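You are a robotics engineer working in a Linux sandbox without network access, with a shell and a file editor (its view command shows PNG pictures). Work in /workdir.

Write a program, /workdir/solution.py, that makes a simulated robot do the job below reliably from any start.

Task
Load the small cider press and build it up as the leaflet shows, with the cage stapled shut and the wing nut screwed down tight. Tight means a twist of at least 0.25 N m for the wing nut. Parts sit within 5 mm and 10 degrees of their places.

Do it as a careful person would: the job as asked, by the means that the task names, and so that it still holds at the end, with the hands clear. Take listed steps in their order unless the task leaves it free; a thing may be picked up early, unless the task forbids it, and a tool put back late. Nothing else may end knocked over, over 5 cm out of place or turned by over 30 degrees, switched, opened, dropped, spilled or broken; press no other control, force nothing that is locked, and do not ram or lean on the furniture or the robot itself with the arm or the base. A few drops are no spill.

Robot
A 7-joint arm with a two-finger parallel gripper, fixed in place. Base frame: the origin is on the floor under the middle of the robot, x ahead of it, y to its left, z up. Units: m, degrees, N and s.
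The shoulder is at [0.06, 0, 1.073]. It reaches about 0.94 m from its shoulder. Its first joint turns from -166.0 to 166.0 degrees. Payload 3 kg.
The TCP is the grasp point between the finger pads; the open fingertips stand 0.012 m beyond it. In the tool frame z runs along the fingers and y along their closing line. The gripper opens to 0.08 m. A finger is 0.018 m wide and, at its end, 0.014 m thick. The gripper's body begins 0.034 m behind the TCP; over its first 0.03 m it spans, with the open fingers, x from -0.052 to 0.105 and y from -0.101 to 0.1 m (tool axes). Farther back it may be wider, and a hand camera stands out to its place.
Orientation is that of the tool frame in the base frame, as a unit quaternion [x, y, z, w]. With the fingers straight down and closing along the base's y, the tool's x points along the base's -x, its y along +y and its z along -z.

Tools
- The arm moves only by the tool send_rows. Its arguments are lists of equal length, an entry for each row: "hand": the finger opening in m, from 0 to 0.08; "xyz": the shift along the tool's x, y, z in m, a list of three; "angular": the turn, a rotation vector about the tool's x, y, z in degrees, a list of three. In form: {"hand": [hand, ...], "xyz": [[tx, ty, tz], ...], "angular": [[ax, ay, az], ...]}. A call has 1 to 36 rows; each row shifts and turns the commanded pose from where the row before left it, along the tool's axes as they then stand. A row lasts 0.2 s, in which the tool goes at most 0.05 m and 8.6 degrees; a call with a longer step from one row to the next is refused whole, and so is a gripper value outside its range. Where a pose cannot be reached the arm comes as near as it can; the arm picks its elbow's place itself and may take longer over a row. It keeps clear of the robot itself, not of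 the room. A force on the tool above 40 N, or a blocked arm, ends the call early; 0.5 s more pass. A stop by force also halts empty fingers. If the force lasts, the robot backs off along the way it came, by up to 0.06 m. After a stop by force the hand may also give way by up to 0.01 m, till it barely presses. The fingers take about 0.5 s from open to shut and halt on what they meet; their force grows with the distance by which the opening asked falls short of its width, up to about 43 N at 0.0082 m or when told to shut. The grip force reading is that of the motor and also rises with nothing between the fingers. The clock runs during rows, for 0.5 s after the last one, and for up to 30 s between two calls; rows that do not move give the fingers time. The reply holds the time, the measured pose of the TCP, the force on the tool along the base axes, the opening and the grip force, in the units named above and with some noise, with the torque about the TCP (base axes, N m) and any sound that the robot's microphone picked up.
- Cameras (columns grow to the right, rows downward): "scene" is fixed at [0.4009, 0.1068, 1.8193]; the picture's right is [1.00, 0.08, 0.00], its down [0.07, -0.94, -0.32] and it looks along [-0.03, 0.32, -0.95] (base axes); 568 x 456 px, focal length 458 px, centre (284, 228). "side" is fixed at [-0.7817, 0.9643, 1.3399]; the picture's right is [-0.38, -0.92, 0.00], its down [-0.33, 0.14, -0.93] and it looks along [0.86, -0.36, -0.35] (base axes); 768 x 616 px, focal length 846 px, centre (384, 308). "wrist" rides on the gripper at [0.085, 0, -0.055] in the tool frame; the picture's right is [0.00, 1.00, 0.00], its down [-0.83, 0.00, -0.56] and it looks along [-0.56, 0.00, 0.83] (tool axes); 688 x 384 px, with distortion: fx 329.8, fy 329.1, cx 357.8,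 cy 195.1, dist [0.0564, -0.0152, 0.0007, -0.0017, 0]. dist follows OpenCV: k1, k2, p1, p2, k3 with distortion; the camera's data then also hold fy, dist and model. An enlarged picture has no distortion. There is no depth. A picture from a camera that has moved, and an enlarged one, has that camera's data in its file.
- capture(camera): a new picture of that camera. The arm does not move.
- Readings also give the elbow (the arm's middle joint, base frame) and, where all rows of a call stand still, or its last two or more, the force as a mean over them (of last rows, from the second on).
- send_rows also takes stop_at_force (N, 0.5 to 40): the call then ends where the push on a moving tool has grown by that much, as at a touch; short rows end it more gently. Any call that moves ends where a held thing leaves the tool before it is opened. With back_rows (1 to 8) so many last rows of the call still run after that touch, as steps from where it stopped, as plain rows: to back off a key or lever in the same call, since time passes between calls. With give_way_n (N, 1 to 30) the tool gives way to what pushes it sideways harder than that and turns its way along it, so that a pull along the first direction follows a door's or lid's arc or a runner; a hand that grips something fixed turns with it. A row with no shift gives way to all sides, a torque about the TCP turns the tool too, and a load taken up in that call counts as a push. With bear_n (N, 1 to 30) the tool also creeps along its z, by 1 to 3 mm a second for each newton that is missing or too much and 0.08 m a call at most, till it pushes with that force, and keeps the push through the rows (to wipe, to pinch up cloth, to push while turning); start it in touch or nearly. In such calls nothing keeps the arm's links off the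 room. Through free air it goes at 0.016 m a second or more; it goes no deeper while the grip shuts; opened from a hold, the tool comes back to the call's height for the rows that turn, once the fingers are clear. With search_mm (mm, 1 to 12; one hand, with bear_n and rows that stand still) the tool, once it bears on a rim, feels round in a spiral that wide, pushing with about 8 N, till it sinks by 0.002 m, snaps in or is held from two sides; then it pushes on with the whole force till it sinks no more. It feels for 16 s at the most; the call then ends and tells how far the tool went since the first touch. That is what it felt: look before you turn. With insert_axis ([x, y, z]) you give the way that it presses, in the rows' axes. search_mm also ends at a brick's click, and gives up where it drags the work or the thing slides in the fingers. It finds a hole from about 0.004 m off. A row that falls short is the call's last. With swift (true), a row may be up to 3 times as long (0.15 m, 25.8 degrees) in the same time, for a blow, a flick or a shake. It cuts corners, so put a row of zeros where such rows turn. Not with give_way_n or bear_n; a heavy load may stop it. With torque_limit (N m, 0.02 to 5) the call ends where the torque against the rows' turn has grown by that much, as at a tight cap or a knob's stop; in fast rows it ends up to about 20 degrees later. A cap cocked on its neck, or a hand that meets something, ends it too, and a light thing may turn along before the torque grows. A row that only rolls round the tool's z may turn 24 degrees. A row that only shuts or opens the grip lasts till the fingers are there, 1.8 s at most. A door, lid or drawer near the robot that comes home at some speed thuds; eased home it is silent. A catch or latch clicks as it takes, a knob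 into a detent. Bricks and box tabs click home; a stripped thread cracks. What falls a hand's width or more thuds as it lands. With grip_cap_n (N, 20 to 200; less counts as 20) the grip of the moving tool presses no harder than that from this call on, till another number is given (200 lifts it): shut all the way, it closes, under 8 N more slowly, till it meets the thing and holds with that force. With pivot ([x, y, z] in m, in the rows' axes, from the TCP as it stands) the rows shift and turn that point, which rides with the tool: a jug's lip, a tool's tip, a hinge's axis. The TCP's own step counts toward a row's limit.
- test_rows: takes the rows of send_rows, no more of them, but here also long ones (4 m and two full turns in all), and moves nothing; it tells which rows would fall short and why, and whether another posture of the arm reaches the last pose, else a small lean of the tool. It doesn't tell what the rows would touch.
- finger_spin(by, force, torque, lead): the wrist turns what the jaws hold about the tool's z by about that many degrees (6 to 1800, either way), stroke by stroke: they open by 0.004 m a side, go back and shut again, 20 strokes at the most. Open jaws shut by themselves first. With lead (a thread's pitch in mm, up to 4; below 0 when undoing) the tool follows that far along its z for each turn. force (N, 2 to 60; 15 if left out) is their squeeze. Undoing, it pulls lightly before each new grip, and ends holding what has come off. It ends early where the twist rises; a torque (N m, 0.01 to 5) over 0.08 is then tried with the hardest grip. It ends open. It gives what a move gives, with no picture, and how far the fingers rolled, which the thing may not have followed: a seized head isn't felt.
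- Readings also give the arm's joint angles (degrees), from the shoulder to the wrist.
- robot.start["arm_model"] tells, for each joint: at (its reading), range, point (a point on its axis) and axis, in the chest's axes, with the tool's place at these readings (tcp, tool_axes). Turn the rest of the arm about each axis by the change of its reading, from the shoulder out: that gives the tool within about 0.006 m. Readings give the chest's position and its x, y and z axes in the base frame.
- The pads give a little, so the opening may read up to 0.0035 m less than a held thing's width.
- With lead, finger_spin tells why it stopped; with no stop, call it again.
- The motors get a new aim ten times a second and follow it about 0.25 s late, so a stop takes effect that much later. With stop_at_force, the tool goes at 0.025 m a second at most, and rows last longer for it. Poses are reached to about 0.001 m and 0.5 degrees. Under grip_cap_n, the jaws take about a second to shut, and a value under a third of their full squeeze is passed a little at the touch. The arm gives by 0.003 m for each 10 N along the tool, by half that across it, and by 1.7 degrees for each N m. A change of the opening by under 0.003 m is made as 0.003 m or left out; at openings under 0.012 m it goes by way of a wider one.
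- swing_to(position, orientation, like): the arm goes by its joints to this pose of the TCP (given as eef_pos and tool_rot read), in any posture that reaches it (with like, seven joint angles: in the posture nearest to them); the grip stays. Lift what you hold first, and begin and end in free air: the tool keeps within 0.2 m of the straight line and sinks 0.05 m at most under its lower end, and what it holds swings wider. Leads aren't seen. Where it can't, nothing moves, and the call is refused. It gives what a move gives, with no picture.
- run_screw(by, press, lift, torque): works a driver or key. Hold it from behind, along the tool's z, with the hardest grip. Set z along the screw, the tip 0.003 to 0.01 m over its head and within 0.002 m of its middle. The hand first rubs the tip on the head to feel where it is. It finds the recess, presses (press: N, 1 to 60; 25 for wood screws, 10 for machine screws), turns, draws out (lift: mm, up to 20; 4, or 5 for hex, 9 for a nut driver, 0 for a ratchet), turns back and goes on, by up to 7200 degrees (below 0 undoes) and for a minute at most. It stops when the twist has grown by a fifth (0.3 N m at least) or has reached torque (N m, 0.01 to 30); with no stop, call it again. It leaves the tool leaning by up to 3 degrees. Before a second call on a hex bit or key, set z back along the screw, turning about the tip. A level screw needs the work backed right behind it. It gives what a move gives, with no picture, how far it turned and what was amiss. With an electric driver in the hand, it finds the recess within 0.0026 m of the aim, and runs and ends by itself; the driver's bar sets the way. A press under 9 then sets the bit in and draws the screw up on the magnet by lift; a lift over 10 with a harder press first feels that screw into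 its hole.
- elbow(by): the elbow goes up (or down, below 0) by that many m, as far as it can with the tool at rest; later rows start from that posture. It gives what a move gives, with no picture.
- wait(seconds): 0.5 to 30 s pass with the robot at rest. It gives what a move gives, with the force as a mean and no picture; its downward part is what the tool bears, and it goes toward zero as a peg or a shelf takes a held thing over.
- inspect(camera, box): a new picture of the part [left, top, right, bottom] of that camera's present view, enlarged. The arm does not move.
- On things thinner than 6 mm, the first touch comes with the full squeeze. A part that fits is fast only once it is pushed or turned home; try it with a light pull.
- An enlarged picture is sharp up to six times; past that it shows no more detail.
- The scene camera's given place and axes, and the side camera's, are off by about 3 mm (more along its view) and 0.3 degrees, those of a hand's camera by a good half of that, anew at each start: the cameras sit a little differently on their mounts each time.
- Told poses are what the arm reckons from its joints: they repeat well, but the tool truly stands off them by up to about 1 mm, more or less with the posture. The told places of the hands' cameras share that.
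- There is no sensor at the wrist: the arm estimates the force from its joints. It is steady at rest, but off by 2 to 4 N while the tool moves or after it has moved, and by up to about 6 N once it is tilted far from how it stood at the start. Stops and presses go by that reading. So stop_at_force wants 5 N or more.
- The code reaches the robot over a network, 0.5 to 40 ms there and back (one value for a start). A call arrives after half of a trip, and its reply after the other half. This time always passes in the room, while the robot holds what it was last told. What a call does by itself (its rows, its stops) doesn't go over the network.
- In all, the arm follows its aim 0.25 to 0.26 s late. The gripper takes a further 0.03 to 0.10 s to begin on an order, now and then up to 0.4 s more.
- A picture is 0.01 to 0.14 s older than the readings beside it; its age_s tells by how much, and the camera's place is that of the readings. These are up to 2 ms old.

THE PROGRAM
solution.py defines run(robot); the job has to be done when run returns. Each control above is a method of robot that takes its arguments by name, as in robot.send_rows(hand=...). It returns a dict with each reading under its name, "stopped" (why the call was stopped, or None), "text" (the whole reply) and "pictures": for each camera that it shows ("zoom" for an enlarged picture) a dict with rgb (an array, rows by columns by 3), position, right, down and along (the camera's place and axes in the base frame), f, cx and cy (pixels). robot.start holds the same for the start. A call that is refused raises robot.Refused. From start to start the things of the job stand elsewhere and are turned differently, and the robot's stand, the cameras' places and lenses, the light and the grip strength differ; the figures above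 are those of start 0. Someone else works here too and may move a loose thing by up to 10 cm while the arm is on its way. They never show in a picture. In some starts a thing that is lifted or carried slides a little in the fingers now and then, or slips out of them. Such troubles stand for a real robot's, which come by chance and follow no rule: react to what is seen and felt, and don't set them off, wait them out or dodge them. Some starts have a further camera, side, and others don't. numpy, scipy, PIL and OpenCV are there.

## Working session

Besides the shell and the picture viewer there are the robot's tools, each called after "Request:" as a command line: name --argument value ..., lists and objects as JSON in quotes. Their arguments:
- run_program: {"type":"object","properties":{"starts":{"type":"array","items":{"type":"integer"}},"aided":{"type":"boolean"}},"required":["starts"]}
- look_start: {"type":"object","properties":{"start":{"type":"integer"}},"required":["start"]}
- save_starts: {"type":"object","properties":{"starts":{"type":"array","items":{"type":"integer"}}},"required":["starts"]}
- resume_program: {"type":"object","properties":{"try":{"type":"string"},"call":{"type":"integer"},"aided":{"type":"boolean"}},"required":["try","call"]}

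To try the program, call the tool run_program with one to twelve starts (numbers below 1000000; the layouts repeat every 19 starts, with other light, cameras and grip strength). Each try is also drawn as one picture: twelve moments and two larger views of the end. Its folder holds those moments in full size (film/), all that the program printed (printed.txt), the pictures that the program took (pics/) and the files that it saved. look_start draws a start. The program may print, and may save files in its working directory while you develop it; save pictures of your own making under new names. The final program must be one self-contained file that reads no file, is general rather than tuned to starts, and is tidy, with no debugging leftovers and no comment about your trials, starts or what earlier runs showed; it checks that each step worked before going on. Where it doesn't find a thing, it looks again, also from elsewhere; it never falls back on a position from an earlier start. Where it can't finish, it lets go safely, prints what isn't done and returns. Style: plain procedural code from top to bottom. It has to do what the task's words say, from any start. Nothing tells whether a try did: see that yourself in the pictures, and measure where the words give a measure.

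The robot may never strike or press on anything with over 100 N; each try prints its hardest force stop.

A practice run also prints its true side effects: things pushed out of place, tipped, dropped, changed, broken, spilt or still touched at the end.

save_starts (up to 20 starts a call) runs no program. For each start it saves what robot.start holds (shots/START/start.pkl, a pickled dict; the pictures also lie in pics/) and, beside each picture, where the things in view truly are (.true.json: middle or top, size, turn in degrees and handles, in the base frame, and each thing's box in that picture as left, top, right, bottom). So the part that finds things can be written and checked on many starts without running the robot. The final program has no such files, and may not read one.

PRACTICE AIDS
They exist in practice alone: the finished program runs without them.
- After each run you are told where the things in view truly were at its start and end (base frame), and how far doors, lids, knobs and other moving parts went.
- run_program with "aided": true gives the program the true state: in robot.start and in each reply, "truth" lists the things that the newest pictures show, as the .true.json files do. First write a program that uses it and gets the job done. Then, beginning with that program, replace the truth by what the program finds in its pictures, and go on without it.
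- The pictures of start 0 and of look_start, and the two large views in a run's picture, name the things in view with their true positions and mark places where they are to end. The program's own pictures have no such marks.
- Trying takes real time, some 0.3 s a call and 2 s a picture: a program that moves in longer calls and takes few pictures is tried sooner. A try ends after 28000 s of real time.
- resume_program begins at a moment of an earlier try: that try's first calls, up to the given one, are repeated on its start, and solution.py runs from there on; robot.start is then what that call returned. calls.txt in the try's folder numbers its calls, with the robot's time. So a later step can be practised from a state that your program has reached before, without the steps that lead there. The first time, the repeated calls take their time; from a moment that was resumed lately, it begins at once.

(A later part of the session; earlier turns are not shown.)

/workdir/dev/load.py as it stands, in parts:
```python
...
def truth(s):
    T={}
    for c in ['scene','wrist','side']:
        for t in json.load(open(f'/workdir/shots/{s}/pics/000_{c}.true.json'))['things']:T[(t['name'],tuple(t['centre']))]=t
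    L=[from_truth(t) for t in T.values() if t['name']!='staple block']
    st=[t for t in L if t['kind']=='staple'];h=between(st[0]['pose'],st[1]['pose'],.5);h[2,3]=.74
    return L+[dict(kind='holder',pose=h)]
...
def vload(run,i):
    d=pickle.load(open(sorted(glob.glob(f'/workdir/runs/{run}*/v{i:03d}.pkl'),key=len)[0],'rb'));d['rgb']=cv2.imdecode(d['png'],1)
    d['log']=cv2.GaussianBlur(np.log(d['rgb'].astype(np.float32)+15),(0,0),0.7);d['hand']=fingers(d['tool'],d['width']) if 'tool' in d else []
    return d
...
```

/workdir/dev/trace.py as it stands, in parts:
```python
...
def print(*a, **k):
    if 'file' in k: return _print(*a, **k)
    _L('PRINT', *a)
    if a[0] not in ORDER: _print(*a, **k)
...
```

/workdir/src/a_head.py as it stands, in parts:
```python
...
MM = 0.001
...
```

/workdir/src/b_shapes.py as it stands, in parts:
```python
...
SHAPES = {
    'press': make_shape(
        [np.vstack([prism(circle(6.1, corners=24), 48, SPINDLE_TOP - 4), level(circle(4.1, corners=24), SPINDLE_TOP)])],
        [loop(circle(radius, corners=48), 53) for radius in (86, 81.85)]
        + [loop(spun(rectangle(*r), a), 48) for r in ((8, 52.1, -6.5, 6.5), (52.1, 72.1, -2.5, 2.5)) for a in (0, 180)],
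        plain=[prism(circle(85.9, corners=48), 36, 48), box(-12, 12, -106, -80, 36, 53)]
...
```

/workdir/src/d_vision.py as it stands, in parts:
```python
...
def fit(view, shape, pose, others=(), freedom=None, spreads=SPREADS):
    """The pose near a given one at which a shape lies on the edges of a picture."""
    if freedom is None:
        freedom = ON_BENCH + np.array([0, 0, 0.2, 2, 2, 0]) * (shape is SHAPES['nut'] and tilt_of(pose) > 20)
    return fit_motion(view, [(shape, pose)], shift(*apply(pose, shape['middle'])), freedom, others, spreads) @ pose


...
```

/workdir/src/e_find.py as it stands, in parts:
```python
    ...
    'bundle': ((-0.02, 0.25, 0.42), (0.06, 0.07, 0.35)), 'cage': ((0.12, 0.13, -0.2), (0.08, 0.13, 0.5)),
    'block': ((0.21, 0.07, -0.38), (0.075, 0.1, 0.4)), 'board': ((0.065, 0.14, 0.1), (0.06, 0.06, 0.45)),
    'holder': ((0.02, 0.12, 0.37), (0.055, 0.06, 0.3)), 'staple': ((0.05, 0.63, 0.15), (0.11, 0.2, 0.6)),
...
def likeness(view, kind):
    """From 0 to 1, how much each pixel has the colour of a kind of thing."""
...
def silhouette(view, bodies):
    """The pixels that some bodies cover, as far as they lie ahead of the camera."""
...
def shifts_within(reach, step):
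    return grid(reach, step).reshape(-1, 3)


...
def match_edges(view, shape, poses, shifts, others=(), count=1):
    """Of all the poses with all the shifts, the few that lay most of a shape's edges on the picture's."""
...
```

```bash
cd /workdir && cat src/g_look.py
```

```text
# ---------------------------------------------------------------- looking

LOOSE = ('plate', 'bundle', 'bundle', 'holder', 'board', 'board', 'cage', 'cage', 'block', 'block', 'nut', 'staple', 'staple')


def require(done, what):
    if not done:
        raise RuntimeError(what)


def scene_aim(w):
    lens = w['lens']['scene']
    return lens['position'] + lens['along'] * (BENCH - lens['position'][2]) / lens['along'][2]


def park(w):
    """Take the arm out of the scene camera's view of the bench."""
    middle = bearing(w['chain'], scene_aim(w))[0]
    azimuth = middle - 100 * (1 if middle > 0 else -1)
    return travel(w, tool_pose(apply(shift(*w['chain']['points'][0]) @ turn(z=azimuth), [0.42, 0, 0.08]), azimuth + 180))


def look_at(w, point, distance, choices):
    """Aim the wrist camera at a point, by the first of some (yaw from the robot's line, lean) that it can reach."""
    for yaw, lean in choices:
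        tool = tool_pose([0, 0, 0], bearing(w['chain'], point)[0] + yaw, lean)
        tool[:3, 3] = point - apply(tool @ w['mount'], [0, 0, distance])
        if posture(w['chain'], tool) is not None and clearance(gripper(tool, 0.08), obstacles_of(w)) > 0.017 and travel(w, tool):
            return True
    return False


def staples_in(holder):
    return [holder @ shift(0, y * MM, 26 * MM) for y in (-28, 28)]


def measure_press(w):
    """Look at the press from three sides, to place it exactly and to learn how the wrist camera sits."""
    shape, press, views = SHAPES['press'], w['press']['pose'], []
    for yaw in (90, 180, 270):
        if look_at(w, apply(press, [0, 0, 0.08]), 0.33, [(yaw, 15), (yaw, 0), (yaw + 0.3 * (180 - yaw), 0)]):
            views.append(wrist_view(w, apply(press, shape['corners'])))
    require(len(views) > 1, 'the press cannot be looked at')
    press = match_edges(views[1], shape, [press], shifts_within(0.018, MM))[0]
    w['mount_error']['wrist'], press = calibrate(views, press)
    require(min(edge_support(view, shape, press) for view in views) > 0.5, 'the press is not where it was seen')
    correction = shift(*(press - w['press']['pose'])[:3, 3])
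    told = camera_pose(w['lens']['scene'])
    w['mount_error']['scene'] = inverse(told) @ correction @ told
    for thing in w['things']:
        thing['pose'] = correction @ thing['pose']
    w['press']['pose'] = press


def bench_view(w):
    park(w)
    return scene_view(w, scene_aim(w) + level(circle(0.62), 0))


def survey(w):
    """Find the press, the leaflet and the parts."""
    for _ in range(3):
        view = bench_view(w)
        press = find_press(view, w['chain'], scene_aim(w), 0.5)
        if press is not None:
            break
    require(press is not None, 'the press is not to be seen')
    w.update(press=dict(kind='press', pose=press), edge=find_edge(view, press))
    w['things'] = [w['press'], dict(kind='leaflet', pose=find_leaflet(view, press)[1])]
    find_missing(w, view, press[:3, 3], 0.62, 0.3, False)
    w['bench'] = cv2.convexHull(np.float32(np.vstack([apply(pose, shape['corners']) for shape, pose in obstacles_of(w)])[:, :2]))
    measure_press(w)


def others_in_view(w, thing):
    """All that may hide a thing, with what the hand holds."""
    return obstacles_of(w, [thing]) + (carried(w, w['tool'])[3:] if thing is not w['held'] else [])


def refit(w, view, thing, reach=0.008):
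    """Place a thing anew if the picture shows it near its last place. Returns how well it does, or 0."""
    shape, others = SHAPES[thing['kind']], others_in_view(w, thing)
    centre = shift(*middle_of(thing))
    turned = [centre @ turn(z=angle) @ inverse(centre) @ thing['pose'] for angle in (-6, -3, 0, 3, 6)]
    poses = [thing['pose'], *match_edges(view, shape, turned, shifts_within(reach, max(MM, reach / 14)), others, 2)]
    poses = [fit(view, shape, pose, others) for pose in poses]
    mark, pose = max(((edge_support(view, shape, pose, others), pose) for pose in poses), key=lambda f: f[0])
    if mark < 0.45:
        return 0
    thing['pose'] = pose
    return mark


def shows(w, view, thing, least):
    """Whether a picture shows a thing, in shape and colour, close to where it is thought to be. It is placed anew if so."""
    return bool(refit(w, view, thing)) and evidence(view, thing['kind'], thing['pose'], others_in_view(w, thing)) > least


def find_near(w, view, thing):
    """Place a loose thing by a wrist picture, also if it has been moved. One that isn't in it is marked as lost."""
    last, others = thing['pose'], others_in_view(w, thing)
    mark = refit(w, view, thing, 0.008 if in_press(w, thing) else 0.025)
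    if mark < 0.7 and on_bench(w, thing):
        found, pose = search(view, thing['kind'], apply(last, SHAPES[thing['kind']]['middle']), 0.14, others, [down_of(thing)])
        if found > max(0.5, 1.1 * evidence(view, thing['kind'], thing['pose'], others)):
            thing['pose'], mark = pose, found
    if thing['kind'] == 'plate':
        thing['pose'] = thing['pose'] @ turn(z=-yaw_of(inverse(last) @ thing['pose']) * (abs(last[2, 2]) > 0.9))
    thing['lost'] = not mark or (mark < 0.8 and evidence(view, thing['kind'], thing['pose'], others) < 0.2)
    if thing['lost'] and thing['kind'] == 'staple' and not (fallen(thing) or in_press(w, thing)):
        for other in loose(w, ['holder', 'staple']):
            other['lost'] = True
    return not thing['lost']


def missing_kinds(w):
    kinds = list(LOOSE)
    for thing in w['things']:
        if thing['kind'] in kinds:
            kinds.remove(thing['kind'])
    return kinds


def find_missing(w, view, centre, reach, least=0.5, fallen_too=True):
    """Add the missing things that a picture shows: on the bench about a centre, in the staples' holder, or in the press."""
    w['things'] += find_parts(view, [kind for kind in missing_kinds(w) if kind != 'staple'], centre, reach, obstacles_of(w), least, fallen_too)
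    seats = [('staple', pose) for holder in loose(w, ['holder']) for pose in staples_in(holder['pose'])]
    if view['camera'] == 'wrist':
        seats += [(kind, place) for kind in [k for k in ORDER if free_places(w, k)][:1] for place in free_places(w, kind)]
    for kind, seat in seats:
        thing = dict(kind=kind, pose=seat)
        taken = any(np.linalg.norm(middle_of(other) - middle_of(thing)) < 0.012 for other in loose(w, [kind]))
        if kind in missing_kinds(w) and not taken and shows(w, view, thing, 0.35):
            w['things'].append(dict(thing, placed=kind != 'nut' and in_press(w, thing) and sits_at(thing, seat)))
    if fallen_too and 'holder' not in missing_kinds(w):
        w['things'] += find_parts(view, [kind for kind in missing_kinds(w) if kind == 'staple'], centre, reach, obstacles_of(w), least, True)


def forget(w, things):
    w['things'] = [thing for thing in w['things'] if not any(thing is other for other in things)]


def look_over(w, point, yaw, least=0.5):
    """Look for the missing things about a point with the wrist camera. One that fell may have pushed its neighbours."""
    if missing_kinds(w) and look_at(w, point, 0.3, product((yaw, yaw + 40, yaw - 40), (15, 0, -15))):
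        view = wrist_view(w)
        near = [thing for thing in loose(w) if on_bench(w, thing) and np.linalg.norm(middle_of(thing) - point) < 0.1]
        forget(w, [thing for thing in near if not refit(w, view, thing, 0.025)])
        find_missing(w, view, point, 0.2, least)


def look_round(w):
    """Look for what is lost or missing: where it was, then with the scene camera, then all over the bench."""
    lost = [thing for thing in w['things'] if thing.get('lost')]
    rise(w, max(0.01, BENCH + 0.16 - w['aim'][2, 3]))
    forget(w, lost)
    for yaw, thing in product((180, 270, 90), lost[:2]):
        look_over(w, middle_of(thing), yaw)
    for yaw, least in ((180, 0.5), (90, 0.3)):
        if missing_kinds(w):
            find_missing(w, bench_view(w), w['press']['pose'][:3, 3], 0.62, least)
        for x, y in product((0, 0.3, -0.3), (0, -0.2, 0.2)):
            look_over(w, apply(w['press']['pose'], [x, y, 0]), yaw, least + 0.1 * (least < 0.5))
    require(not missing_kinds(w), f"not found: {', '.join(missing_kinds(w))}")


def see_hold(w, view):
    """Find how the held part sits in the fingers. Returns whether the picture shows it there.

    Its distance from the camera is the least sure, so that is left as it was unless it has clearly changed, as when the part sinks.
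    """
    held, tool = w['held'], view['tool']
    shape, last = SHAPES[held['kind']], tool @ held['in_hand']
    poses = [last]
    for _ in range(2):
        poses = [fit_motion(view, [(shape, pose)], tool, (5, 0.7, 5, 1.5, 8, 2)) @ pose for pose in poses]
        mark, best = max(((edge_support(view, shape, pose), pose) for pose in poses), key=lambda f: f[0] - apart(f[1], last)[1] / 150)
        if mark > 0.7:
            break
        slides = shifts_within(0.012, 1.5 * MM)[:, [0, 2, 1]] @ tool[:3, :3].T
        poses = [best, *match_edges(view, shape, [tool @ turn(y=angle) @ held['in_hand'] for angle in range(-24, 25, 4)], slides, count=4),
                 *match_edges(view, shape, [last], slides)]
    steady = fit_motion(view, [(shape, last)], tool @ turn(y=-50), (5, 0.7, 0.03, 1.5, 8, 2)) @ last
    sunk = apply(steady, shape['middle'])[2] - apply(best, shape['middle'])[2] > 0.002
    if apart(steady @ inverse(held['in_hand']), tool)[0] < 0.0018 and edge_support(view, shape, steady) > mark - (0.04 if sunk else 0.15):
        best = steady
    if mark > 0.4:
        held['in_hand'] = inverse(tool) @ best
    return mark > 0.4


def see_press(w, view, kind=None):
    """Move the press, with all that is in it, to where this picture shows it: the arm's own error differs with its posture.

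    Then the parts of a kind in it, if one is given, are placed one by one.
    """
    group = [thing for thing in w['things'] if thing is w['press'] or thing.get('placed')]
    motion = fit_motion(view, [body(thing) for thing in group], w['press']['pose'], (0.5, 0.5, 0.01, 0.01, 0.01, 0.01),
                        carried(w, w['tool'])[3:], (1.5, 1, 0.7, 0.5))
    for thing in group:
        thing['pose'] = motion @ thing['pose']
    for thing in group:
        if thing['kind'] == kind:
            thing['pose'] = fit(view, *body(thing), others_in_view(w, thing), (0.5, 0.5, 0.01, 0.01, 0.01, 0.5), (1.5, 1, 0.7, 0.5))


def sits_at(thing, place):
    middle = apply(place, SHAPES[thing['kind']]['middle'])
    turned = abs(wrap(yaw_of(thing['pose']) - yaw_of(place))) * (thing['kind'] != 'plate')
    most, angle = dict(bundle=(0.0055, 6), cage=(0.003, 2), staple=(0.0036, 8)).get(thing['kind'], (0.0036, 6))  # a bundle has yet to be pushed home
    return np.linalg.norm(middle_of(thing) - middle) < most and turned < angle
```

```bash
cd /workdir && cat src/h_handle.py
```

```text
# ---------------------------------------------------------------- picking up and setting down

GRIP = dict(bundle=25)
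FITS_TO = dict(cage='cage', staple='cage', board='cage', block='board')
NUDGES = [(0, 0, 0), (0, 0, 0), (0, 1.5, 0), (0, -1.5, 0), (1.8, 0, 0), (-1.8, 0, 0)]
DOWN_WITHIN = dict(bundle=2, cage=1.5, staple=3.3, board=2, block=2.5, plate=3.3, nut=3.3)  # mm above its place, at the first try


def rise(w, height):
    """Go straight up, with care while the fingers are still beside something."""
    top = raised(w['aim'], height)
    return move(w, [raised(w['aim'], min(height, 0.025))], 0.006, stop_at_force=15) and (height <= 0.025 or move(w, [top], 0.02))


def holding(w):
    """Whether the fingers still hold their part. If they don't, it is taken as lost below them."""
    thing = w['held']
    if thing and (w['width'] < 0.4 * thing['grasp']['width'] or 'left the tool' in str(w['stopped'])):
        pose = w['tool'] @ thing['in_hand']
        thing.update(pose=shift(*pose[:2, 3], BENCH) @ turn(z=yaw_of(pose)), lost=True)
        w.update(held=None, dropped=True)
        set_fingers(w, 0.03)
    return w['held'] is not None


def reach_for(w, pick):
    """Bring the open fingers round a part, looking twice on the way. Returns False if it has moved or something is in the way."""
    thing, planned = pick['thing'], tool_for(pick)
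    if not travel(w, raised(planned, 0.07)):
        pick['grasp']['cost'] += 2
        return False
    set_fingers(w, pick['opening'])
    for height in (0.028, 0):
        if not find_near(w, wrist_view(w), thing):
            return False
        distance, angle = apart(planned, tool_for(pick))
        if distance > 0.007 or angle > 7:
            return False
        if not move(w, [raised(tool_for(pick), max(height, 0.022)), raised(tool_for(pick), height)], 0.005, stop_at_force=12):
            pick['grasp']['cost'] += 2
            thing['lost'] = w['dropped']
            return False
    settle(w)
    return True


def roll_block(block):
    """Take a block to lie a quarter turn further round: its 18 and 20 mm sides look alike, but the fingers tell them apart."""
    x, y, z = down_of(block)
    rest = resting('block', (0, np.sign(y), 0) if abs(y) > 0.5 else UPRIGHT if abs(x) > 0.5 else (1, 0, 0))
    angle = yaw_of(block['pose'] @ inverse(rest)) + 90 if abs(y) > 0.5 else yaw_of(block['pose'] @ turn(z=90)) - 90
    block['pose'] = shift(*middle_of(block)[:2], BENCH) @ turn(z=angle) @ rest


def pick_up(w, pick):
    """Grip a part and lift it. Returns False, with empty fingers, if that fails."""
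    thing, grasp = pick['thing'], pick['grasp']
    if reach_for(w, pick):
        set_fingers(w, 0, grip_cap_n=GRIP.get(thing['kind'], 200))
        unsure = thing['kind'] == 'block' and (w['dropped'] or fallen(thing))
        if unsure and (w['width'] > 0.0184) != (grasp['width'] > 0.019) and w['width'] > 0.015:
            roll_block(thing)
        elif abs(w['width'] - grasp['width']) < 0.005:
            thing.update(in_hand=inverse(w['tool']) @ gripped(thing, grasp, pick['skew']), grasp=grasp, placed=False)
            thing['in_hand'][1, 3] = inverse(grasp['pose'])[1, 3]
            w['held'] = thing
            way = [shift(*pick['aside'] * share) @ raised(w['aim'], 0.003) for share in (0, 1)]
            move(w, way + [raised(way[-1], 0.03)], 0.006)
            if holding(w):
                see_hold(w, wrist_view(w))
            return holding(w)
        else:
            grasp['cost'] += 1
            thing['lost'] = True
        set_fingers(w, pick['opening'])
    rise(w, max(0.005, tool_for(pick)[2, 3] + 0.07 - w['aim'][2, 3]))
    return False


def adapted(w, kind, goal):
    """A part's goal in the press, made to suit the parts that it fits to as they were seen. A staple has some play in its eyes."""
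    poses = [inverse(goal) @ thing['pose'] for thing in w['things'] if thing['kind'] == FITS_TO.get(kind) and thing.get('placed')]
    if kind in ('staple', 'block'):
        x, y = (EYE_X, EYE_Y) if kind == 'staple' else (PLACES['block'][0], 25)
        ends = [min(apply(pose, np.array([[-x, y, 0], [x, y, 0]]) * MM), key=lambda p: abs(p[0])) for pose in poses]
        low, high = sorted(ends, key=lambda p: p[1])
        middle, (across, along, _) = (low + high) / 2, high - low
        angle = -np.degrees(np.arctan2(across, along))
        if kind == 'staple':
            return goal @ shift(*middle[:2]) @ turn(z=angle - np.clip(angle / 2, -3, 3))
        return goal @ shift(middle[0]) @ turn(z=angle)
    if kind == 'board':
        cage = min(poses, key=lambda pose: abs(yaw_of(pose)))
        return goal @ shift(0.7 * cage[0, 3], 0.5 * cage[1, 3] + 0.5 * MM)
    return set_down_pose(w, kind, goal) @ shift(0.6 * poses[0][0, 3] if poses else 0)


def lower(w, goal_now, way, at_press):
    """Carry the held part along a way in, to the pose that goal_now gives, till it bears.

    Where it bears too soon, it is lifted, looked at and tried again a little
    to one side. Returns whether it got all the way down.
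    """
    thing = w['held']

    def tool_at(offset, nudge=(0, 0, 0)):
        goal = goal_now()
        return shift(*turn(z=yaw_of(goal))[:3, :3] @ np.add(offset, nudge) * MM) @ goal @ inverse(thing['in_hand'])

    for attempt, nudge in enumerate(NUDGES):
        for _ in range(3):
            if not (travel(w, tool_at(way[0])) and holding(w)):
                return False
            view = wrist_view(w)
            if not see_hold(w, view):
                return False
            if at_press:
                see_press(w, view, FITS_TO.get(thing['kind']))
            distance, angle = apart(w['aim'], tool_at(way[0]))
            if distance < 0.006 and angle < 6:
                break
        top = tool_at(way[0])
        if clearance([(HAND, tool_at((0, 0, 0)))], obstacles_of(w)) < 0.001:
            return False
        if move(w, [tool_at(offset, nudge) for offset in way], 0.004, stop_at_force=10):
            settle(w)
            move(w, [tool_at((*way[-1][:2], -3), nudge)], 0.0025, stop_at_force=8)
        if not holding(w):
            return False
        above = (w['tool'] - tool_at((0, 0, 0)))[2, 3]
        if above < (DOWN_WITHIN[thing['kind']] + 0.3 * attempt + 3 * (not at_press)) * MM:
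            if at_press and thing['kind'] == 'cage':
                move(w, [tool_at((0, 0, max(above, 0) / MM + 0.4))], 0.001, stop_at_force=8)
            return True
        move(w, [raised(w['aim'], 0.004), top], 0.005, stop_at_force=15)
    return False


def let_go(w, rolls=False):
    """Open the fingers and take the hand up, first drawing it back if the part is to roll over or lies above the fingers."""
    thing = w['held']
    thing['pose'], w['held'] = w['tool'] @ thing['in_hand'], None
    opening = roll_opening(thing['kind'], w['width']) if rolls else release_opening(w['width'])
    if rolls and bench_room(w['aim'], opening) < 0.001:
        send(w, [raised(w['aim'], 0.002 - bench_room(w['aim'], opening))])
    set_fingers(w, opening)
    if rolls:
        move(w, [w['aim'] @ shift(z=-DRAW_BACK)], 0.004, stop_at_force=12)
    elif thing['grasp']['pinch']:
        ways = [w['aim'] @ shift(z=-back) for back in (0, 0.01, 0.02, 0.03, 0.045)]
        clear = [tool for tool in ways if column_room(gripper(tool, w['opening'] + 0.002), [body(thing)], 0.001, 0.001) >= 0.001]
        move(w, (clear + ways[-1:])[:1], 0.005, stop_at_force=12)
    rise(w, 0.07)


def put_at_edge(w, tool):
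    """Stand the held bundle on the bench's edge. The lower finger feels for that edge, starting from a pose just beyond it."""
    thing = w['held']
    if not (travel(w, raised(tool, 0.09)) and holding(w)):
        return
    if move(w, [raised(tool, 0.005)], 0.006, stop_at_force=10) and not move(w, [w['aim'] @ shift(z=0.025)], 0.003, stop_at_force=7):
        free = w['aim'] @ shift(z=-0.001)
        move(w, [free, raised(free, -0.006)], 0.002, stop_at_force=6)
        if holding(w):
            thing.update(pose=w['tool'] @ thing['in_hand'], lost=True)
            w['held'] = None
            set_fingers(w, 0.075)
    move(w, [w['aim'] @ shift(z=-0.005 if holding(w) else -0.035)], 0.005, stop_at_force=12)
    rise(w, 0.09)


def put_on_bench(w, spot):
    """Set the held part down at a pose outside the press. Returns whether the hand is empty."""
    thing = w['held']
    if hangs_over(spot @ inverse(thing['in_hand'])):
        put_at_edge(w, spot @ inverse(thing['in_hand']))
    elif lower(w, lambda: spot, WAYS_IN['staple'] if thing['kind'] == 'staple' else [(0, 0, 22), (0, 0, 6)], False):
        rolls = thing['grasp']['pinch'] and comes_to_rest(thing['kind'], -spot[2:3, :3])[0] @ -spot[2, :3] < 0.99
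        let_go(w, rolls)
        thing.update(pose=spot, lost=rolls)
        if not rolls:
            find_near(w, wrist_view(w), thing)
    return not holding(w)


def push_out(w, thing):
    """Push a part that cannot be gripped where it lies into the open. Returns whether there is a way to."""
    push = plan_push(w, thing) if on_bench(w, thing) else None
    if push is None or not travel(w, raised(push[0], 0.09)):
        return False
    set_fingers(w, 0)
    if move(w, push[:1], 0.006, stop_at_force=10):
        move(w, push[1:], 0.005, stop_at_force=10)
        move(w, [shift(*0.004 * unit(push[0][:3, 3] - push[1][:3, 3])) @ w['aim']], 0.004)
    rise(w, 0.09)
    set_fingers(w, 0.03)
    thing['lost'] = w['dropped'] = True
    return True


def present_grasp(w):
    return dict(w['held']['grasp'], pose=inverse(w['held']['in_hand']))


def put_in_press(w):
    """Put the held part into a free place and see that it sits there. Returns whether the hand is empty."""
    thing, kind, grasp = w['held'], w['held']['kind'], w['held']['grasp']
    distance, angle = apart(grasp['pose'], inverse(thing['in_hand']))
    held_by = grasp if distance < 0.003 and angle < 4.5 else present_grasp(w)
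    goal = best_goal(w, thing, held_by, free_places(w, kind), state_of(w['chain'], w['aim'], w['joints']))[1]
    if goal is None:
        return False
    place = inverse(w['press']['pose']) @ goal
    if not lower(w, lambda: adapted(w, kind, w['press']['pose'] @ place), WAYS_IN[kind], True):
        grasp['cost'] += 1
        return not holding(w)
    let_go(w)
    thing.update(pose=adapted(w, kind, w['press']['pose'] @ place), placed=kind != 'nut')
    if kind == 'nut':
        return True
    view = wrist_view(w)
    see_press(w, view)
    thing['lost'] = not shows(w, view, thing, 0.18)
    thing['placed'] = not thing['lost'] and sits_at(thing, w['press']['pose'] @ place)
    return True


# ---------------------------------------------------------------- the wing nut

PITCH, NUT_SEAT = 1.75 * MM, (FLOOR + 135) * MM
TWIST = 0.6  # as the arm reads it; well over what is asked, since the reading is rough
LEAD = 30  # the fingers take the hub this far round towards the wings, which they push once the hub slips


def see_nut(w, nut):
    """Open the fingers wide of the wings and place the nut on the spindle. Returns how far it stands above the plate."""
    set_fingers(w, 0.068)
    view = wrist_view(w)
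    see_press(w, view)
    shape, others = SHAPES['nut'], others_in_view(w, nut)
    black = (likeness(view, 'nut') - 0.3) * ~silhouette(view, view['hand'])
    poses = [shift(*w['press']['pose'][:2, 3], nut['pose'][2, 3]) @ turn(z=yaw_of(nut['pose']) + angle) for angle in range(-90, 90, 3)]
    pose = max(poses, key=lambda pose: black[silhouette(view, [(shape, pose)])].sum())
    nut['pose'] = fit(view, shape, pose, others, (0.3, 0.3, 2, 0.01, 0.01, 2), SPREADS[1:])
    nut['lost'] = edge_support(view, *body(nut), others) < 0.4
    return nut['pose'][2, 3] - BENCH - NUT_SEAT


def grip_nut(w, nut):
    """Roll the open hand back round the nut, to where a stroke begins, and close it. Returns whether it holds the hub."""
    back = (w['joints'][6] + yaw_of(w['aim']) - yaw_of(nut['pose']) + LEAD - FIRST_ROLL + 45) % 180 + FIRST_ROLL - 45 - w['joints'][6]
    tool = tool_pose(apply(nut['pose'], [0, 0, 0.016]), yaw_of(w['aim']))
    send(w, [tool @ turn(z=angle) for angle in np.linspace(0, back, int(abs(back) / 22) + 2)])
    settle(w)
    set_fingers(w, 0)
    return abs(w['width'] - 0.026) < 0.005


def tighten(w, idle):
    """Turn on in small steps, reading the twist at rest. Returns whether the nut is tight."""
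    for _ in range(10):
        send(w, [w['aim'] @ turn(z=2.5)] * 3)
        if w['moment'][2] - idle > TWIST:
            return True
    return False


def screw_down(w, nut):
    """Run the nut, which has been set on the spindle, down in half turns and tighten it."""
    point, idle, tight = apply(nut['pose'], [0, 0, 0.016]), [0.0], False
    tool = tool_pose(point, bearing(w['chain'], point)[0] + 225)
    require(travel(w, raised(tool, 0.05)), 'the wing nut cannot be reached')
    set_fingers(w, 0.068)
    move(w, [tool], 0.008, stop_at_force=12)
    for _ in range(26):
        gap = see_nut(w, nut)
        if tight or nut['lost']:
            break
        if not grip_nut(w, nut):
            continue
        in_hand, near = inverse(w['tool']) @ nut['pose'], gap < 0.0014
        start = raised(w['aim'], -0.001 if gap > 0.0095 else 0)  # a light push, for the thread to take
        angles = np.arange(0, LAST_ROLL - w['joints'][6], 5 if near else 15)[1:]
        if send(w, [start @ turn(z=angle) @ shift(z=PITCH * angle / 360) for angle in angles], torque_limit=0.45):
            idle.append(w['moment'][2])
        elif gap < 0.003:
            tight = tighten(w, np.median(idle))
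        nut['pose'] = w['tool'] @ in_hand
    nut['placed'] = tight and gap < 0.002 and not nut['lost']
    rise(w, 0.07)
    require(nut['placed'] or nut['lost'], 'the wing nut is not tight')
```

```bash
cd /workdir && export OMP_NUM_THREADS=1 OPENBLAS_NUM_THREADS=1 && cat > dev/t46.py <<'EOF'
# tones of blocks (and of other kinds, for confusion) in the saved first mosaics
exec(open('/workdir/dev/load.py').read())
np.set_printoptions(precision=2,suppress=True)
import collections
acc=collections.defaultdict(list)
for run in sys.argv[1:]:
    s=int(run.split('start')[1])%19; v=vload(run,1); likeness(v,'block')
    for t in truth(s):
        if t['kind'] not in ('block','cage','board'): continue
        p=fit(v,SHAPES[t['kind']],match_edges(v,SHAPES[t['kind']],[t['pose']],shifts_within(.015,MM))[0])
        px=np.argwhere(silhouette(v,[(SHAPES[t['kind']],p)]))
        acc[t['kind']].append(np.median(v['tones'][px[:,0],px[:,1]],0))
for k,a in acc.items():
    a=np.array(a); print(k,len(a),'mean',a.mean(0),'sd',a.std(0),'min',a.min(0),'max',a.max(0))
print(np.sort(np.array(acc['block'])[:,2]))
EOF
R=$(cd runs && ls -d 050_* 051_* 052_*); python3 dev/t46.py $R
```

```text
cage 60 mean [ 0.13  0.1  -0.46] sd [0.03 0.06 0.08] min [ 0.07 -0.   -0.66] max [ 0.22  0.26 -0.33]
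board 60 mean [ 0.09  0.14 -0.17] sd [0.01 0.01 0.12] min [ 0.07  0.11 -0.44] max [0.12 0.16 0.1 ]
block 60 mean [ 0.22  0.1  -0.5 ] sd [0.04 0.04 0.13] min [ 0.11 -0.06 -0.89] max [ 0.29  0.18 -0.28]
[-0.89 -0.86 -0.79 -0.72 -0.71 -0.66 -0.65 -0.64 -0.63 -0.62 -0.62 -0.62
 -0.59 -0.58 -0.57 -0.57 -0.56 -0.56 -0.56 -0.56 -0.55 -0.54 -0.54 -0.52
 -0.52 -0.51 -0.5  -0.5  -0.49 -0.49 -0.48 -0.48 -0.47 -0.47 -0.47 -0.46
 -0.46 -0.45 -0.45 -0.45 -0.44 -0.44 -0.42 -0.42 -0.41 -0.39 -0.39 -0.38
 -0.38 -0.38 -0.37 -0.37 -0.36 -0.35 -0.35 -0.34 -0.32 -0.32 -0.3  -0.28]
```

```bash
cd /workdir && export OMP_NUM_THREADS=1 OPENBLAS_NUM_THREADS=1 && python3 - <<'EOF'
import sys
sys.path.insert(0,'dev'); from ed import sub
sub('e_find.py',"'block': ((0.21, 0.07, -0.38), (0.075, 0.1, 0.4))","'block': ((0.22, 0.09, -0.47), (0.075, 0.1, 0.45))")
EOF
R=($(cd runs && ls -d 050_* 051_* 052_*)); (python3 dev/t45.py ${R[@]:0:15} > /tmp/a1.txt 2>&1 &) ; python3 dev/t45.py ${R[@]:15} > /tmp/a2.txt 2>&1; sleep 15; cat /tmp/a1.txt /tmp/a2.txt
```

```text
57 15 []
58 15 []
59 15 []
60 15 []
61 15 []
62 15 []
63 15 []
64 15 []
65 15 []
66 15 []
67 15 []
68 15 []
69 15 []
70 15 []
71 15 []
72 14 [('MISSING', 'block', np.float32(0.22), 0.8, array([ 0.11, -0.06, -0.37], dtype=float32))]
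73 15 []
74 15 []
75 15 []
76 15 []
77 15 []
78 15 []
79 15 []
80 15 []
81 15 []
82 15 []
83 15 []
84 15 []
85 15 []
86 15 []
```

```bash
cd /workdir && cat src/c_arm.py
```

```text
# ---------------------------------------------------------------- the arm

REACH = 0.7145  # from the shoulder to the wrist joint, with the elbow still a little bent
# The forearm as balls: how far back from the wrist joint, how far along that joint's axis, and the radius.
FOREARM = np.array([[0, 0, 66], [0, 75, 60], [70, 80, 50], [135, 65, 50], [190, 15, 64], [270, 0, 62]]) * MM


def read_arm(w, reply):
    """Take the readings of a reply into the world's state."""
    tool = shift(*reply['eef_pos'])
    tool[:3, :3] = Rotation.from_quat(reply['tool_rot']).as_matrix()
    w.update(tool=tool, joints=np.array(reply['joint angles'], float), width=reply['grip_width'],
             force=np.array(reply.get('mean force', reply['force']), float), moment=np.array(reply['moment'], float),
             stopped=reply['stopped'], said=reply['text'])


def arm_chain(start):
    """Joint axes and tool pose in the base frame, at the readings of the start."""
    model = start['arm_model']
    chest = shift(*start['chest position'])
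    chest[:3, :3] = np.array(start['chest axes']).T
    tool = shift(*model['tcp'])
    tool[:3, :3] = Rotation.from_matrix(np.array(model['tool_axes']).T).as_matrix()
    return dict(at=np.array(model['at']), limits=np.array(model['range']), points=apply(chest, model['point']),
                axes=unit(np.array(model['axis']) @ chest[:3, :3].T), tool=chest @ tool)


def forward(chain, joints):
    """Tool pose, and the point and axis of each joint, at these joint angles."""
    rotation, offset = np.eye(3), np.zeros(3)
    points, axes = np.empty((7, 3)), np.empty((7, 3))
    for i, angle in enumerate(np.radians(joints - chain['at'])):
        points[i], axes[i] = rotation @ chain['points'][i] + offset, rotation @ chain['axes'][i]
        rotation = rotation @ cv2.Rodrigues(chain['axes'][i] * angle)[0]
        offset = points[i] - rotation @ chain['points'][i]
    moved = shift(*offset)
    moved[:3, :3] = rotation
    return moved @ chain['tool'], points, axes


def solve_joints(chain, pose, joints, swivel=0.8):
    """Joint angles near the given ones that reach a pose with some room to spare, or None."""
    if wrist_distance(chain, pose) > REACH + 0.002:
        return None
    low, high = chain['limits'].T + np.array([[6], [-6]])
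    low[3] = 33
    joints, ease = np.clip(joints, low, high), np.array([1, 1, swivel, 1, 1, 1, 1])
    for _ in range(40):
        now, points, axes = forward(chain, joints)
        twist = cv2.Rodrigues(pose[:3, :3] @ now[:3, :3].T)[0].ravel()
        error = np.r_[pose[:3, 3] - now[:3, 3], 0.3 * twist]
        if np.linalg.norm(error) < 0.0005:
            return joints
        jacobian = np.vstack([np.cross(axes, now[:3, 3] - points).T, 0.3 * axes.T]) * ease
        step = jacobian.T @ np.linalg.solve(jacobian @ jacobian.T + 2e-5 * np.eye(6), error) * ease
        joints = np.clip(joints + np.degrees(step) / max(1, np.abs(step).max() / 0.35), low, high)
    return None


def wrist_distance(chain, pose):
    """The least distance from the shoulder to the wrist joint with the tool at a pose."""
    behind = inverse(pose)[:3] @ np.r_[chain['points'][0], 1] - [0, 0, -0.207]
    return np.hypot(np.hypot(behind[0], behind[1]) - 0.088, behind[2])


def bearing(chain, point):
    """Direction and level distance of a point from the shoulder."""
    x, y = (point - chain['points'][0])[:2]
    return np.degrees(np.arctan2(y, x)), np.hypot(x, y)


def elbow_aside(chain, joints):
    """How far the elbow stands from the upright plane through the shoulder and the wrist."""
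    points = forward(chain, joints)[1]
    return abs((points[3] - points[0]) @ turn(z=bearing(chain, points[4])[0])[:3, 1])


def twist_and_lean(pose):
    """Split a tool's orientation into a yaw and a lean from straight down."""
    axis = np.cross([0, 0, -1], pose[:3, 2])
    lean = unit(axis) * np.degrees(np.arccos(np.clip(-pose[2, 2], -1, 1)))
    yaw = yaw_of(turn(*-lean) @ pose)
    return yaw, turn(z=-yaw)[:3, :3] @ lean


def tool_pose(point, yaw, lean=0.0):
    """The tool at a point, its x towards yaw; a lean above 0 lifts the camera's side."""
    return shift(*point) @ turn(z=yaw) @ turn(x=180) @ turn(y=lean)


def posture(chain, pose):
    """The usual posture for a pose, elbow up, or None where it is out of reach."""
    azimuth = bearing(chain, apply(pose, [0, 0, -0.207]))[0]
    roll = wrap(225 + azimuth - twist_and_lean(pose)[0]) - 45
    for seed in [roll] + ([roll - 360 * np.sign(roll + 45)] if abs(roll + 45) > 150 else []):
        joints = solve_joints(chain, pose, np.array([azimuth, 35, 0, 90, 0, 55, seed]), swivel=0.2)
        if joints is not None and elbow_aside(chain, joints) < 0.08:
            return joints
    return None


def arm_clearance(chain, joints, obstacles, most):
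    """The least gap between the forearm and wrist, taken as balls, and the obstacles or the bench."""
    _, points, axes = forward(chain, joints)
    balls = np.vstack([points[4] + FOREARM[:, :2] @ [-axes[4], axes[5]], points[6] - np.outer([0.09, 0.145], axes[6])])
    radii = np.r_[FOREARM[:, 2], 0.052, 0.054]
    for shape, pose in obstacles:
        local = apply(inverse(pose), balls)
        for ball, radius in zip(local, radii):
            if np.linalg.norm(ball - shape['middle']) < shape['radius'] + radius + most:
                nearest = np.linalg.norm(ball - shape['probes'], axis=1).min()
                if shape['radius'] > 0.2:
                    nearest = min(nearest, gap_to_points(shape, ball[None], 0.1))
                most = min(most, nearest - radius)
    return min(most, (balls[:, 2] - radii).min() - BENCH)


def send(w, poses, opening=None, **options):
    """Send one row for each pose. Returns False if the call was stopped."""
    if opening is not None:
        w['opening'] = float(np.clip(opening, 0, 0.08))
    for first in range(0, len(poses), 36):
        rows = poses[first:first + 36]
        steps = [inverse(a) @ b for a, b in zip([w['aim']] + rows, rows)]
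        read_arm(w, w['robot'].send_rows(hand=[w['opening']] * len(steps), xyz=[s[:3, 3].tolist() for s in steps],
                                         angular=[rotation_of(s).tolist() for s in steps], **options))
        distance, angle = apart(rows[-1], w['tool'])
        if w['stopped'] or distance > 0.012 or angle > 4:
            w['aim'] = w['tool']
            return False
        w['aim'] = rows[-1]
        if 'leant on' in w['said']:
            w['stopped'] = 'the arm touched something'
            return False
    return True


def move(w, poses, step=0.04, opening=None, **options):
    """Go through the poses in rows of at most this length (one, or one for each pose). Returns False if stopped on the way."""
    poses = [w['aim']] + list(poses)
    distances, angles = np.transpose(list(map(apart, poses, poses[1:])))
    lengths = np.maximum(distances / step, angles / np.minimum(8, 1 + 250 * step))
    rows, done = [], 0
    for i in range(1, len(poses)):
        bends = i == len(poses) - 1 or unit(poses[i][:3, 3] - poses[i - 1][:3, 3]) @ unit(poses[i + 1][:3, 3] - poses[i][:3, 3]) < 0.95
        if bends:
            marks = np.r_[0, np.cumsum(lengths[done:i])] + 1e-9 * np.arange(i - done + 1)
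            count = max(1, int(np.ceil(marks[-1] - 1e-6)))
            for place in np.interp(np.arange(1, count + 1) * marks[-1] / count, marks, np.arange(done, i + 1)):
                k = min(int(place), i - 1)
                rows.append(between(poses[k], poses[k + 1], place - k))
            done = i
    return send(w, rows, opening, **options)


def settle(w):
    """In free air, take up what is left between the pose aimed at and the one reached."""
    goal = w['aim']
    for _ in range(2):
        distance, angle = apart(goal, w['tool'])
        if distance < 0.0006 and angle < 0.45:
            break
        w['aim'] = between(goal, w['tool'], 0.8)
        if not send(w, [goal, goal], stop_at_force=8):
            break


def set_fingers(w, opening, **options):
    send(w, [w['aim']], opening, **options)


def obstacles_of(w, without=()):
    return [body(t) for t in w['things'] if t is not w['held'] and not any(t is other for other in without)]


def carried(w, tool):
    """The gripper and what it holds, with the tool at a pose."""
    bodies = gripper(tool, max(w['width'], w['opening']))
    if w['held']:
        bodies.append((SHAPES[w['held']['kind']], tool @ w['held']['in_hand']))
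    return bodies


# ---------------------------------------------------------------- finding a way

PER_DEGREE = 0.004  # a state is the tool's point, yaw and lean, the angles counted as this many m a degree


def state_of(chain, pose, joints):
    """The state of a pose. Its yaw is not wrapped, so that it tells how the last joint stands."""
    yaw, lean = twist_and_lean(pose)
    near = 180 + bearing(chain, pose[:3, 3])[0] - joints[6]
    return np.r_[pose[:3, 3], np.r_[near + wrap(yaw - near), lean[:2]] * PER_DEGREE]


def pose_of(state):
    return shift(*state[:3]) @ turn(z=state[3] / PER_DEGREE) @ turn(*state[4:] / PER_DEGREE) @ turn(x=180)


def room_at(w, pose, obstacles):
    bodies = carried(w, pose)
    return min(clearance(bodies, obstacles), lowest(bodies), bearing(w['chain'], pose[:3, 3])[1] - 0.3)


def joints_at(w, state, obstacles, joints=None):
    """Joint angles that reach a state with the arm clear, or None."""
    chain, azimuth = w['chain'], bearing(w['chain'], state[:3])[0]
    if joints is None:
        joints = np.array([azimuth, 35, 0, 90, 0, 55, 180 + azimuth - state[3] / PER_DEGREE])
    joints = solve_joints(chain, pose_of(state), joints, swivel=0.4)
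    return joints if joints is not None and arm_clearance(chain, joints, obstacles, 0.005) >= 0.004 else None


def leg_between(w, a, b, obstacles, needed):
    """The (pose, room) pairs along a straight line between two (state, joints), or else the state at which it is blocked."""
    (start, joints), (end, last_joints) = a, b
    length, done, states, rooms = np.linalg.norm(end - start), 0.0, [], [0.008]
    while done < length:
        done = min(length, done + max(0.008, 1.6 * rooms[-1]))
        states.append(start + (end - start) * done / length)
        rooms.append(room_at(w, pose_of(states[-1]), obstacles))
        if rooms[-1] < needed(states[-1]):
            return None, states[-1]
    for state in states:
        joints = joints_at(w, state, obstacles, joints)
        if joints is None:
            return None, state
    if abs(joints[6] - last_joints[6]) > 90:
        return None, (start + end) / 2
    return list(zip(map(pose_of, states), rooms[1:])), None


def passing(points, point):
    """For each two points, how near the line between them comes to a third."""
    lines, offsets = points - points[:, None], (point - points)[:, None]
    shares = np.clip((lines * offsets).sum(2) / ((lines ** 2).sum(2) + 1e-12), 0, 1)
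    return np.linalg.norm(offsets - shares[..., None] * lines, axis=2)


def states_round_press(w, start, end):
    """States for carrying a part low: on rings round the press, and just outside it before the end."""
    press = w['press']['pose']
    middle = apply(pose_of(end) @ w['held']['in_hand'], SHAPES[w['held']['kind']]['middle'])
    first, last = bearing_from(press, start), bearing_from(press, middle)
    states = [end + np.r_[distance * turn(z=last)[:2, 0], 0.004, 0, 0, 0] for distance in (0.05, 0.1, 0.15)]
    for sweep in {wrap(last - first), (last - first) % 360, -((first - last) % 360)}:
        shares = np.linspace(0, 1, int(abs(sweep) / 45) + 2) if abs(sweep) < 250 else []
        for share, radius, z in product(shares, (0.14, 0.21), end[2] + np.array([0.005, 0.06])):
            states.append(np.r_[press[:2, 3] + radius * turn(z=first + share * sweep)[:2, 0], z, (start + share * (end - start))[3:]])
    return states


def via_states(w, nodes, attempt, keep_low):
    """States that a way may pass: at first in rows above the straight line, then scattered about those known to be free."""
    chain, start, end = w['chain'], nodes[0][0], nodes[1][0]
    low, high = sorted((start[2], end[2]))
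    if attempt == 0:
        heights = np.unique(np.r_[np.arange(high, low - 0.001, -0.035), np.arange(high, high + (0.11 if keep_low else 0.2), 0.035)])
        shares = np.linspace(0, 1, int(np.clip(np.linalg.norm(end - start) / 0.13, 2, 7)) + 1)
        states = [(start + share * (end - start)) * [1, 1, 0, 1, 1, 1] + [0, 0, z, 0, 0, 0] for share in shares for z in heights]
        states = np.array(states + (states_round_press(w, start, end) if keep_low else []))
        pulls = np.zeros(len(states))
    else:
        chance = np.random.default_rng(attempt)
        states = np.array([nodes[i][0] for i in chance.integers(len(nodes), size=50)])
        states += chance.normal([0, 0, 0.015, 0, 0, 0], [0.025, 0.025, 0.025, 0.06, 0.01, 0.03], states.shape)
        pulls = chance.uniform(0, 0.06, len(states))
    for state, pull in zip(states, pulls):
        azimuth, radius = bearing(chain, state[:3])
        wanted = max(radius - pull, min(0.42, bearing(chain, start[:3])[1], bearing(chain, end[:3])[1]))
        state[:2] += (wanted - radius) * turn(z=azimuth)[:2, 0]
    return states


def find_way(w, goal, goal_joints, keep_low=False):
    """A short and low way to the goal, as (pose, room) pairs, or None.

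    The best way through a net of states is tried leg by leg, and those near a
    block are shunned. Above its ends a way may be as narrow as it is there.
    """
    chain, obstacles = w['chain'], obstacles_of(w)
    nodes = [(state_of(chain, pose, joints), joints) for pose, joints in ((w['aim'], w['joints']), (goal, goal_joints))]
    columns = [[room_at(w, raised(pose, height), obstacles) for height in np.arange(0, 0.1, 0.015)] for pose in (w['aim'], goal)]
    ends = [(state, min(rooms[0], max(min(rooms), 0.003)) - 0.0015) for (state, _), rooms in zip(nodes, columns)]
    legs = {}

    def needed(state):
        return min(0.016, *(room + 0.25 * np.linalg.norm(np.delete(state - end, 2)) for end, room in ends))

    for attempt in range(2 if keep_low else 7):
        for state in via_states(w, nodes, attempt, keep_low):
            joints = joints_at(w, state, obstacles) if room_at(w, pose_of(state), obstacles) >= needed(state) else None
            if joints is not None:
                nodes.append((state, joints))
        states = np.array([state for state, _ in nodes])
        lengths, heights = np.linalg.norm(states - states[:, None], axis=2), (states[:, 2] + states[:, 2:3]) / 2 - states[:, 2].min()
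        plain = 0.02 + lengths * (1 + (15 if keep_low else 4) * heights * bool(w['held']) + (1 + attempt) * lengths)
        if keep_low:
            radii = np.linalg.norm(states[:, :2] - w['press']['pose'][:2, 3], axis=1).clip(0, 0.1)
            plain += 10 * (passing(states[:, :2], w['press']['pose'][:2, 3]) < 0.8 * np.minimum(radii, radii[:, None]))
        costs = plain + 0.1 * sum(passing(states, block) < 0.025 for _, block in legs.values() if block is not None)
        for _ in range(80):
            for pair, (_, block) in legs.items():
                costs[pair] = plain[pair] if block is None else np.inf
            before, route = dijkstra(costs, indices=0, return_predecessors=True)[1], [1]
            if before[1] < 0:
                break
            while route[0]:
                route.insert(0, before[route[0]])
            for pair in zip(route, route[1:]):
                if pair not in legs:
                    legs[pair] = leg_between(w, nodes[pair[0]], nodes[pair[1]], obstacles, needed)
                if legs[pair][1] is not None:
                    costs += 0.1 * (passing(states, legs[pair][1]) < 0.025)
                    break
            else:
                return [step for pair in zip(route, route[1:]) for step in legs[pair][0]]
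    return None


def set_elbow(w):
    """Bring the elbow, which drifts as the tool moves, back to its usual place. Small swings keep the tool where it is."""
    chain, aim, first = w['chain'], w['aim'], w['joints']
    usual = posture(chain, aim)
    if usual is None or np.linalg.norm(forward(chain, usual)[1] - forward(chain, first)[1], axis=1)[3:5] @ [0.25, 1] < 0.012:
        return
    for share in np.linspace(0, 1, int(np.abs(usual - first).max() / 12) + 2)[1:]:
        like = solve_joints(chain, aim, first + share * (usual - first))
        if like is None or np.abs(like - w['joints']).max() > 25 or w['stopped']:
            return
        try:
            read_arm(w, w['robot'].swing_to(position=aim[:3, 3].tolist(), like=like.tolist(),
                                            orientation=Rotation.from_matrix(aim[:3, :3]).as_quat().tolist()))
        except w['robot'].Refused:
            return
        w['aim'] = w['tool'] if w['stopped'] else aim


def safe_stretch(w, way):
    """How many steps of a way the arm can take before its drifting elbow has to be brought back."""
    chain, joints, obstacles = w['chain'], w['joints'], obstacles_of(w)
    for count, (pose, _) in enumerate(way):
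        joints = solve_joints(chain, pose, joints, swivel=0.95)
        if count and (joints is None or elbow_aside(chain, joints) > 0.12):
            return count
        if joints is None:
            return 1
        room = arm_clearance(chain, joints, obstacles, 0.015)
        usual = posture(chain, pose) if room < 0.015 else None
        if usual is not None and arm_clearance(chain, usual, obstacles, 0.02) > room + 0.004:
            return max(1, count)
    return len(way)


def travel(w, goal):
    """Go to a pose round everything, slowly where there is little room. Returns False if it doesn't get there."""
    goal_joints = posture(w['chain'], goal)
    for _ in range(0 if goal_joints is None else 3):
        way, arrived = (w['held'] and find_way(w, goal, goal_joints, True)) or find_way(w, goal, goal_joints), True
        if way is None:
            return False
        while way and arrived:
            count = safe_stretch(w, way)
            poses, rooms = zip(*way[:count])
            way, arrived = way[count:], move(w, poses, np.clip(2.2 * np.array(rooms), 0.008, 0.028 if w['held'] else 0.045))
            if not w['stopped']:
                set_elbow(w)
            if w['stopped']:
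                return False
        if arrived:
            return True
    return False
```

```bash
cd /workdir && export OMP_NUM_THREADS=1 OPENBLAS_NUM_THREADS=1 && python3 - <<'EOF'
import sys
sys.path.insert(0,'dev'); from ed import sub
sub('e_find.py',"'block': ((0.22, 0.09, -0.47), (0.075, 0.1, 0.45))","'block': ((0.21, 0.07, -0.46), (0.08, 0.11, 0.45))")
EOF
R=($(cd runs && ls -d 050_* 051_* 052_*)); (python3 dev/t45.py ${R[@]:0:15} > /tmp/a1.txt 2>&1 &) ; python3 dev/t45.py ${R[@]:15} > /tmp/a2.txt 2>&1; sleep 15; cat /tmp/a1.txt /tmp/a2.txt | tr '\n' ';'
```

```text
57 15 [];58 15 [];59 15 [];60 15 [];61 15 [];62 15 [];63 15 [];64 15 [];65 15 [];66 15 [];67 15 [];68 15 [];69 15 [];70 15 [];71 15 [];72 15 [('block', 0.38)];73 15 [];74 15 [];75 15 [];76 15 [];77 15 [];78 15 [];79 15 [];80 15 [];81 15 [];82 15 [];83 15 [];84 15 [];85 15 [];86 15 [('block', 0.41)];
```

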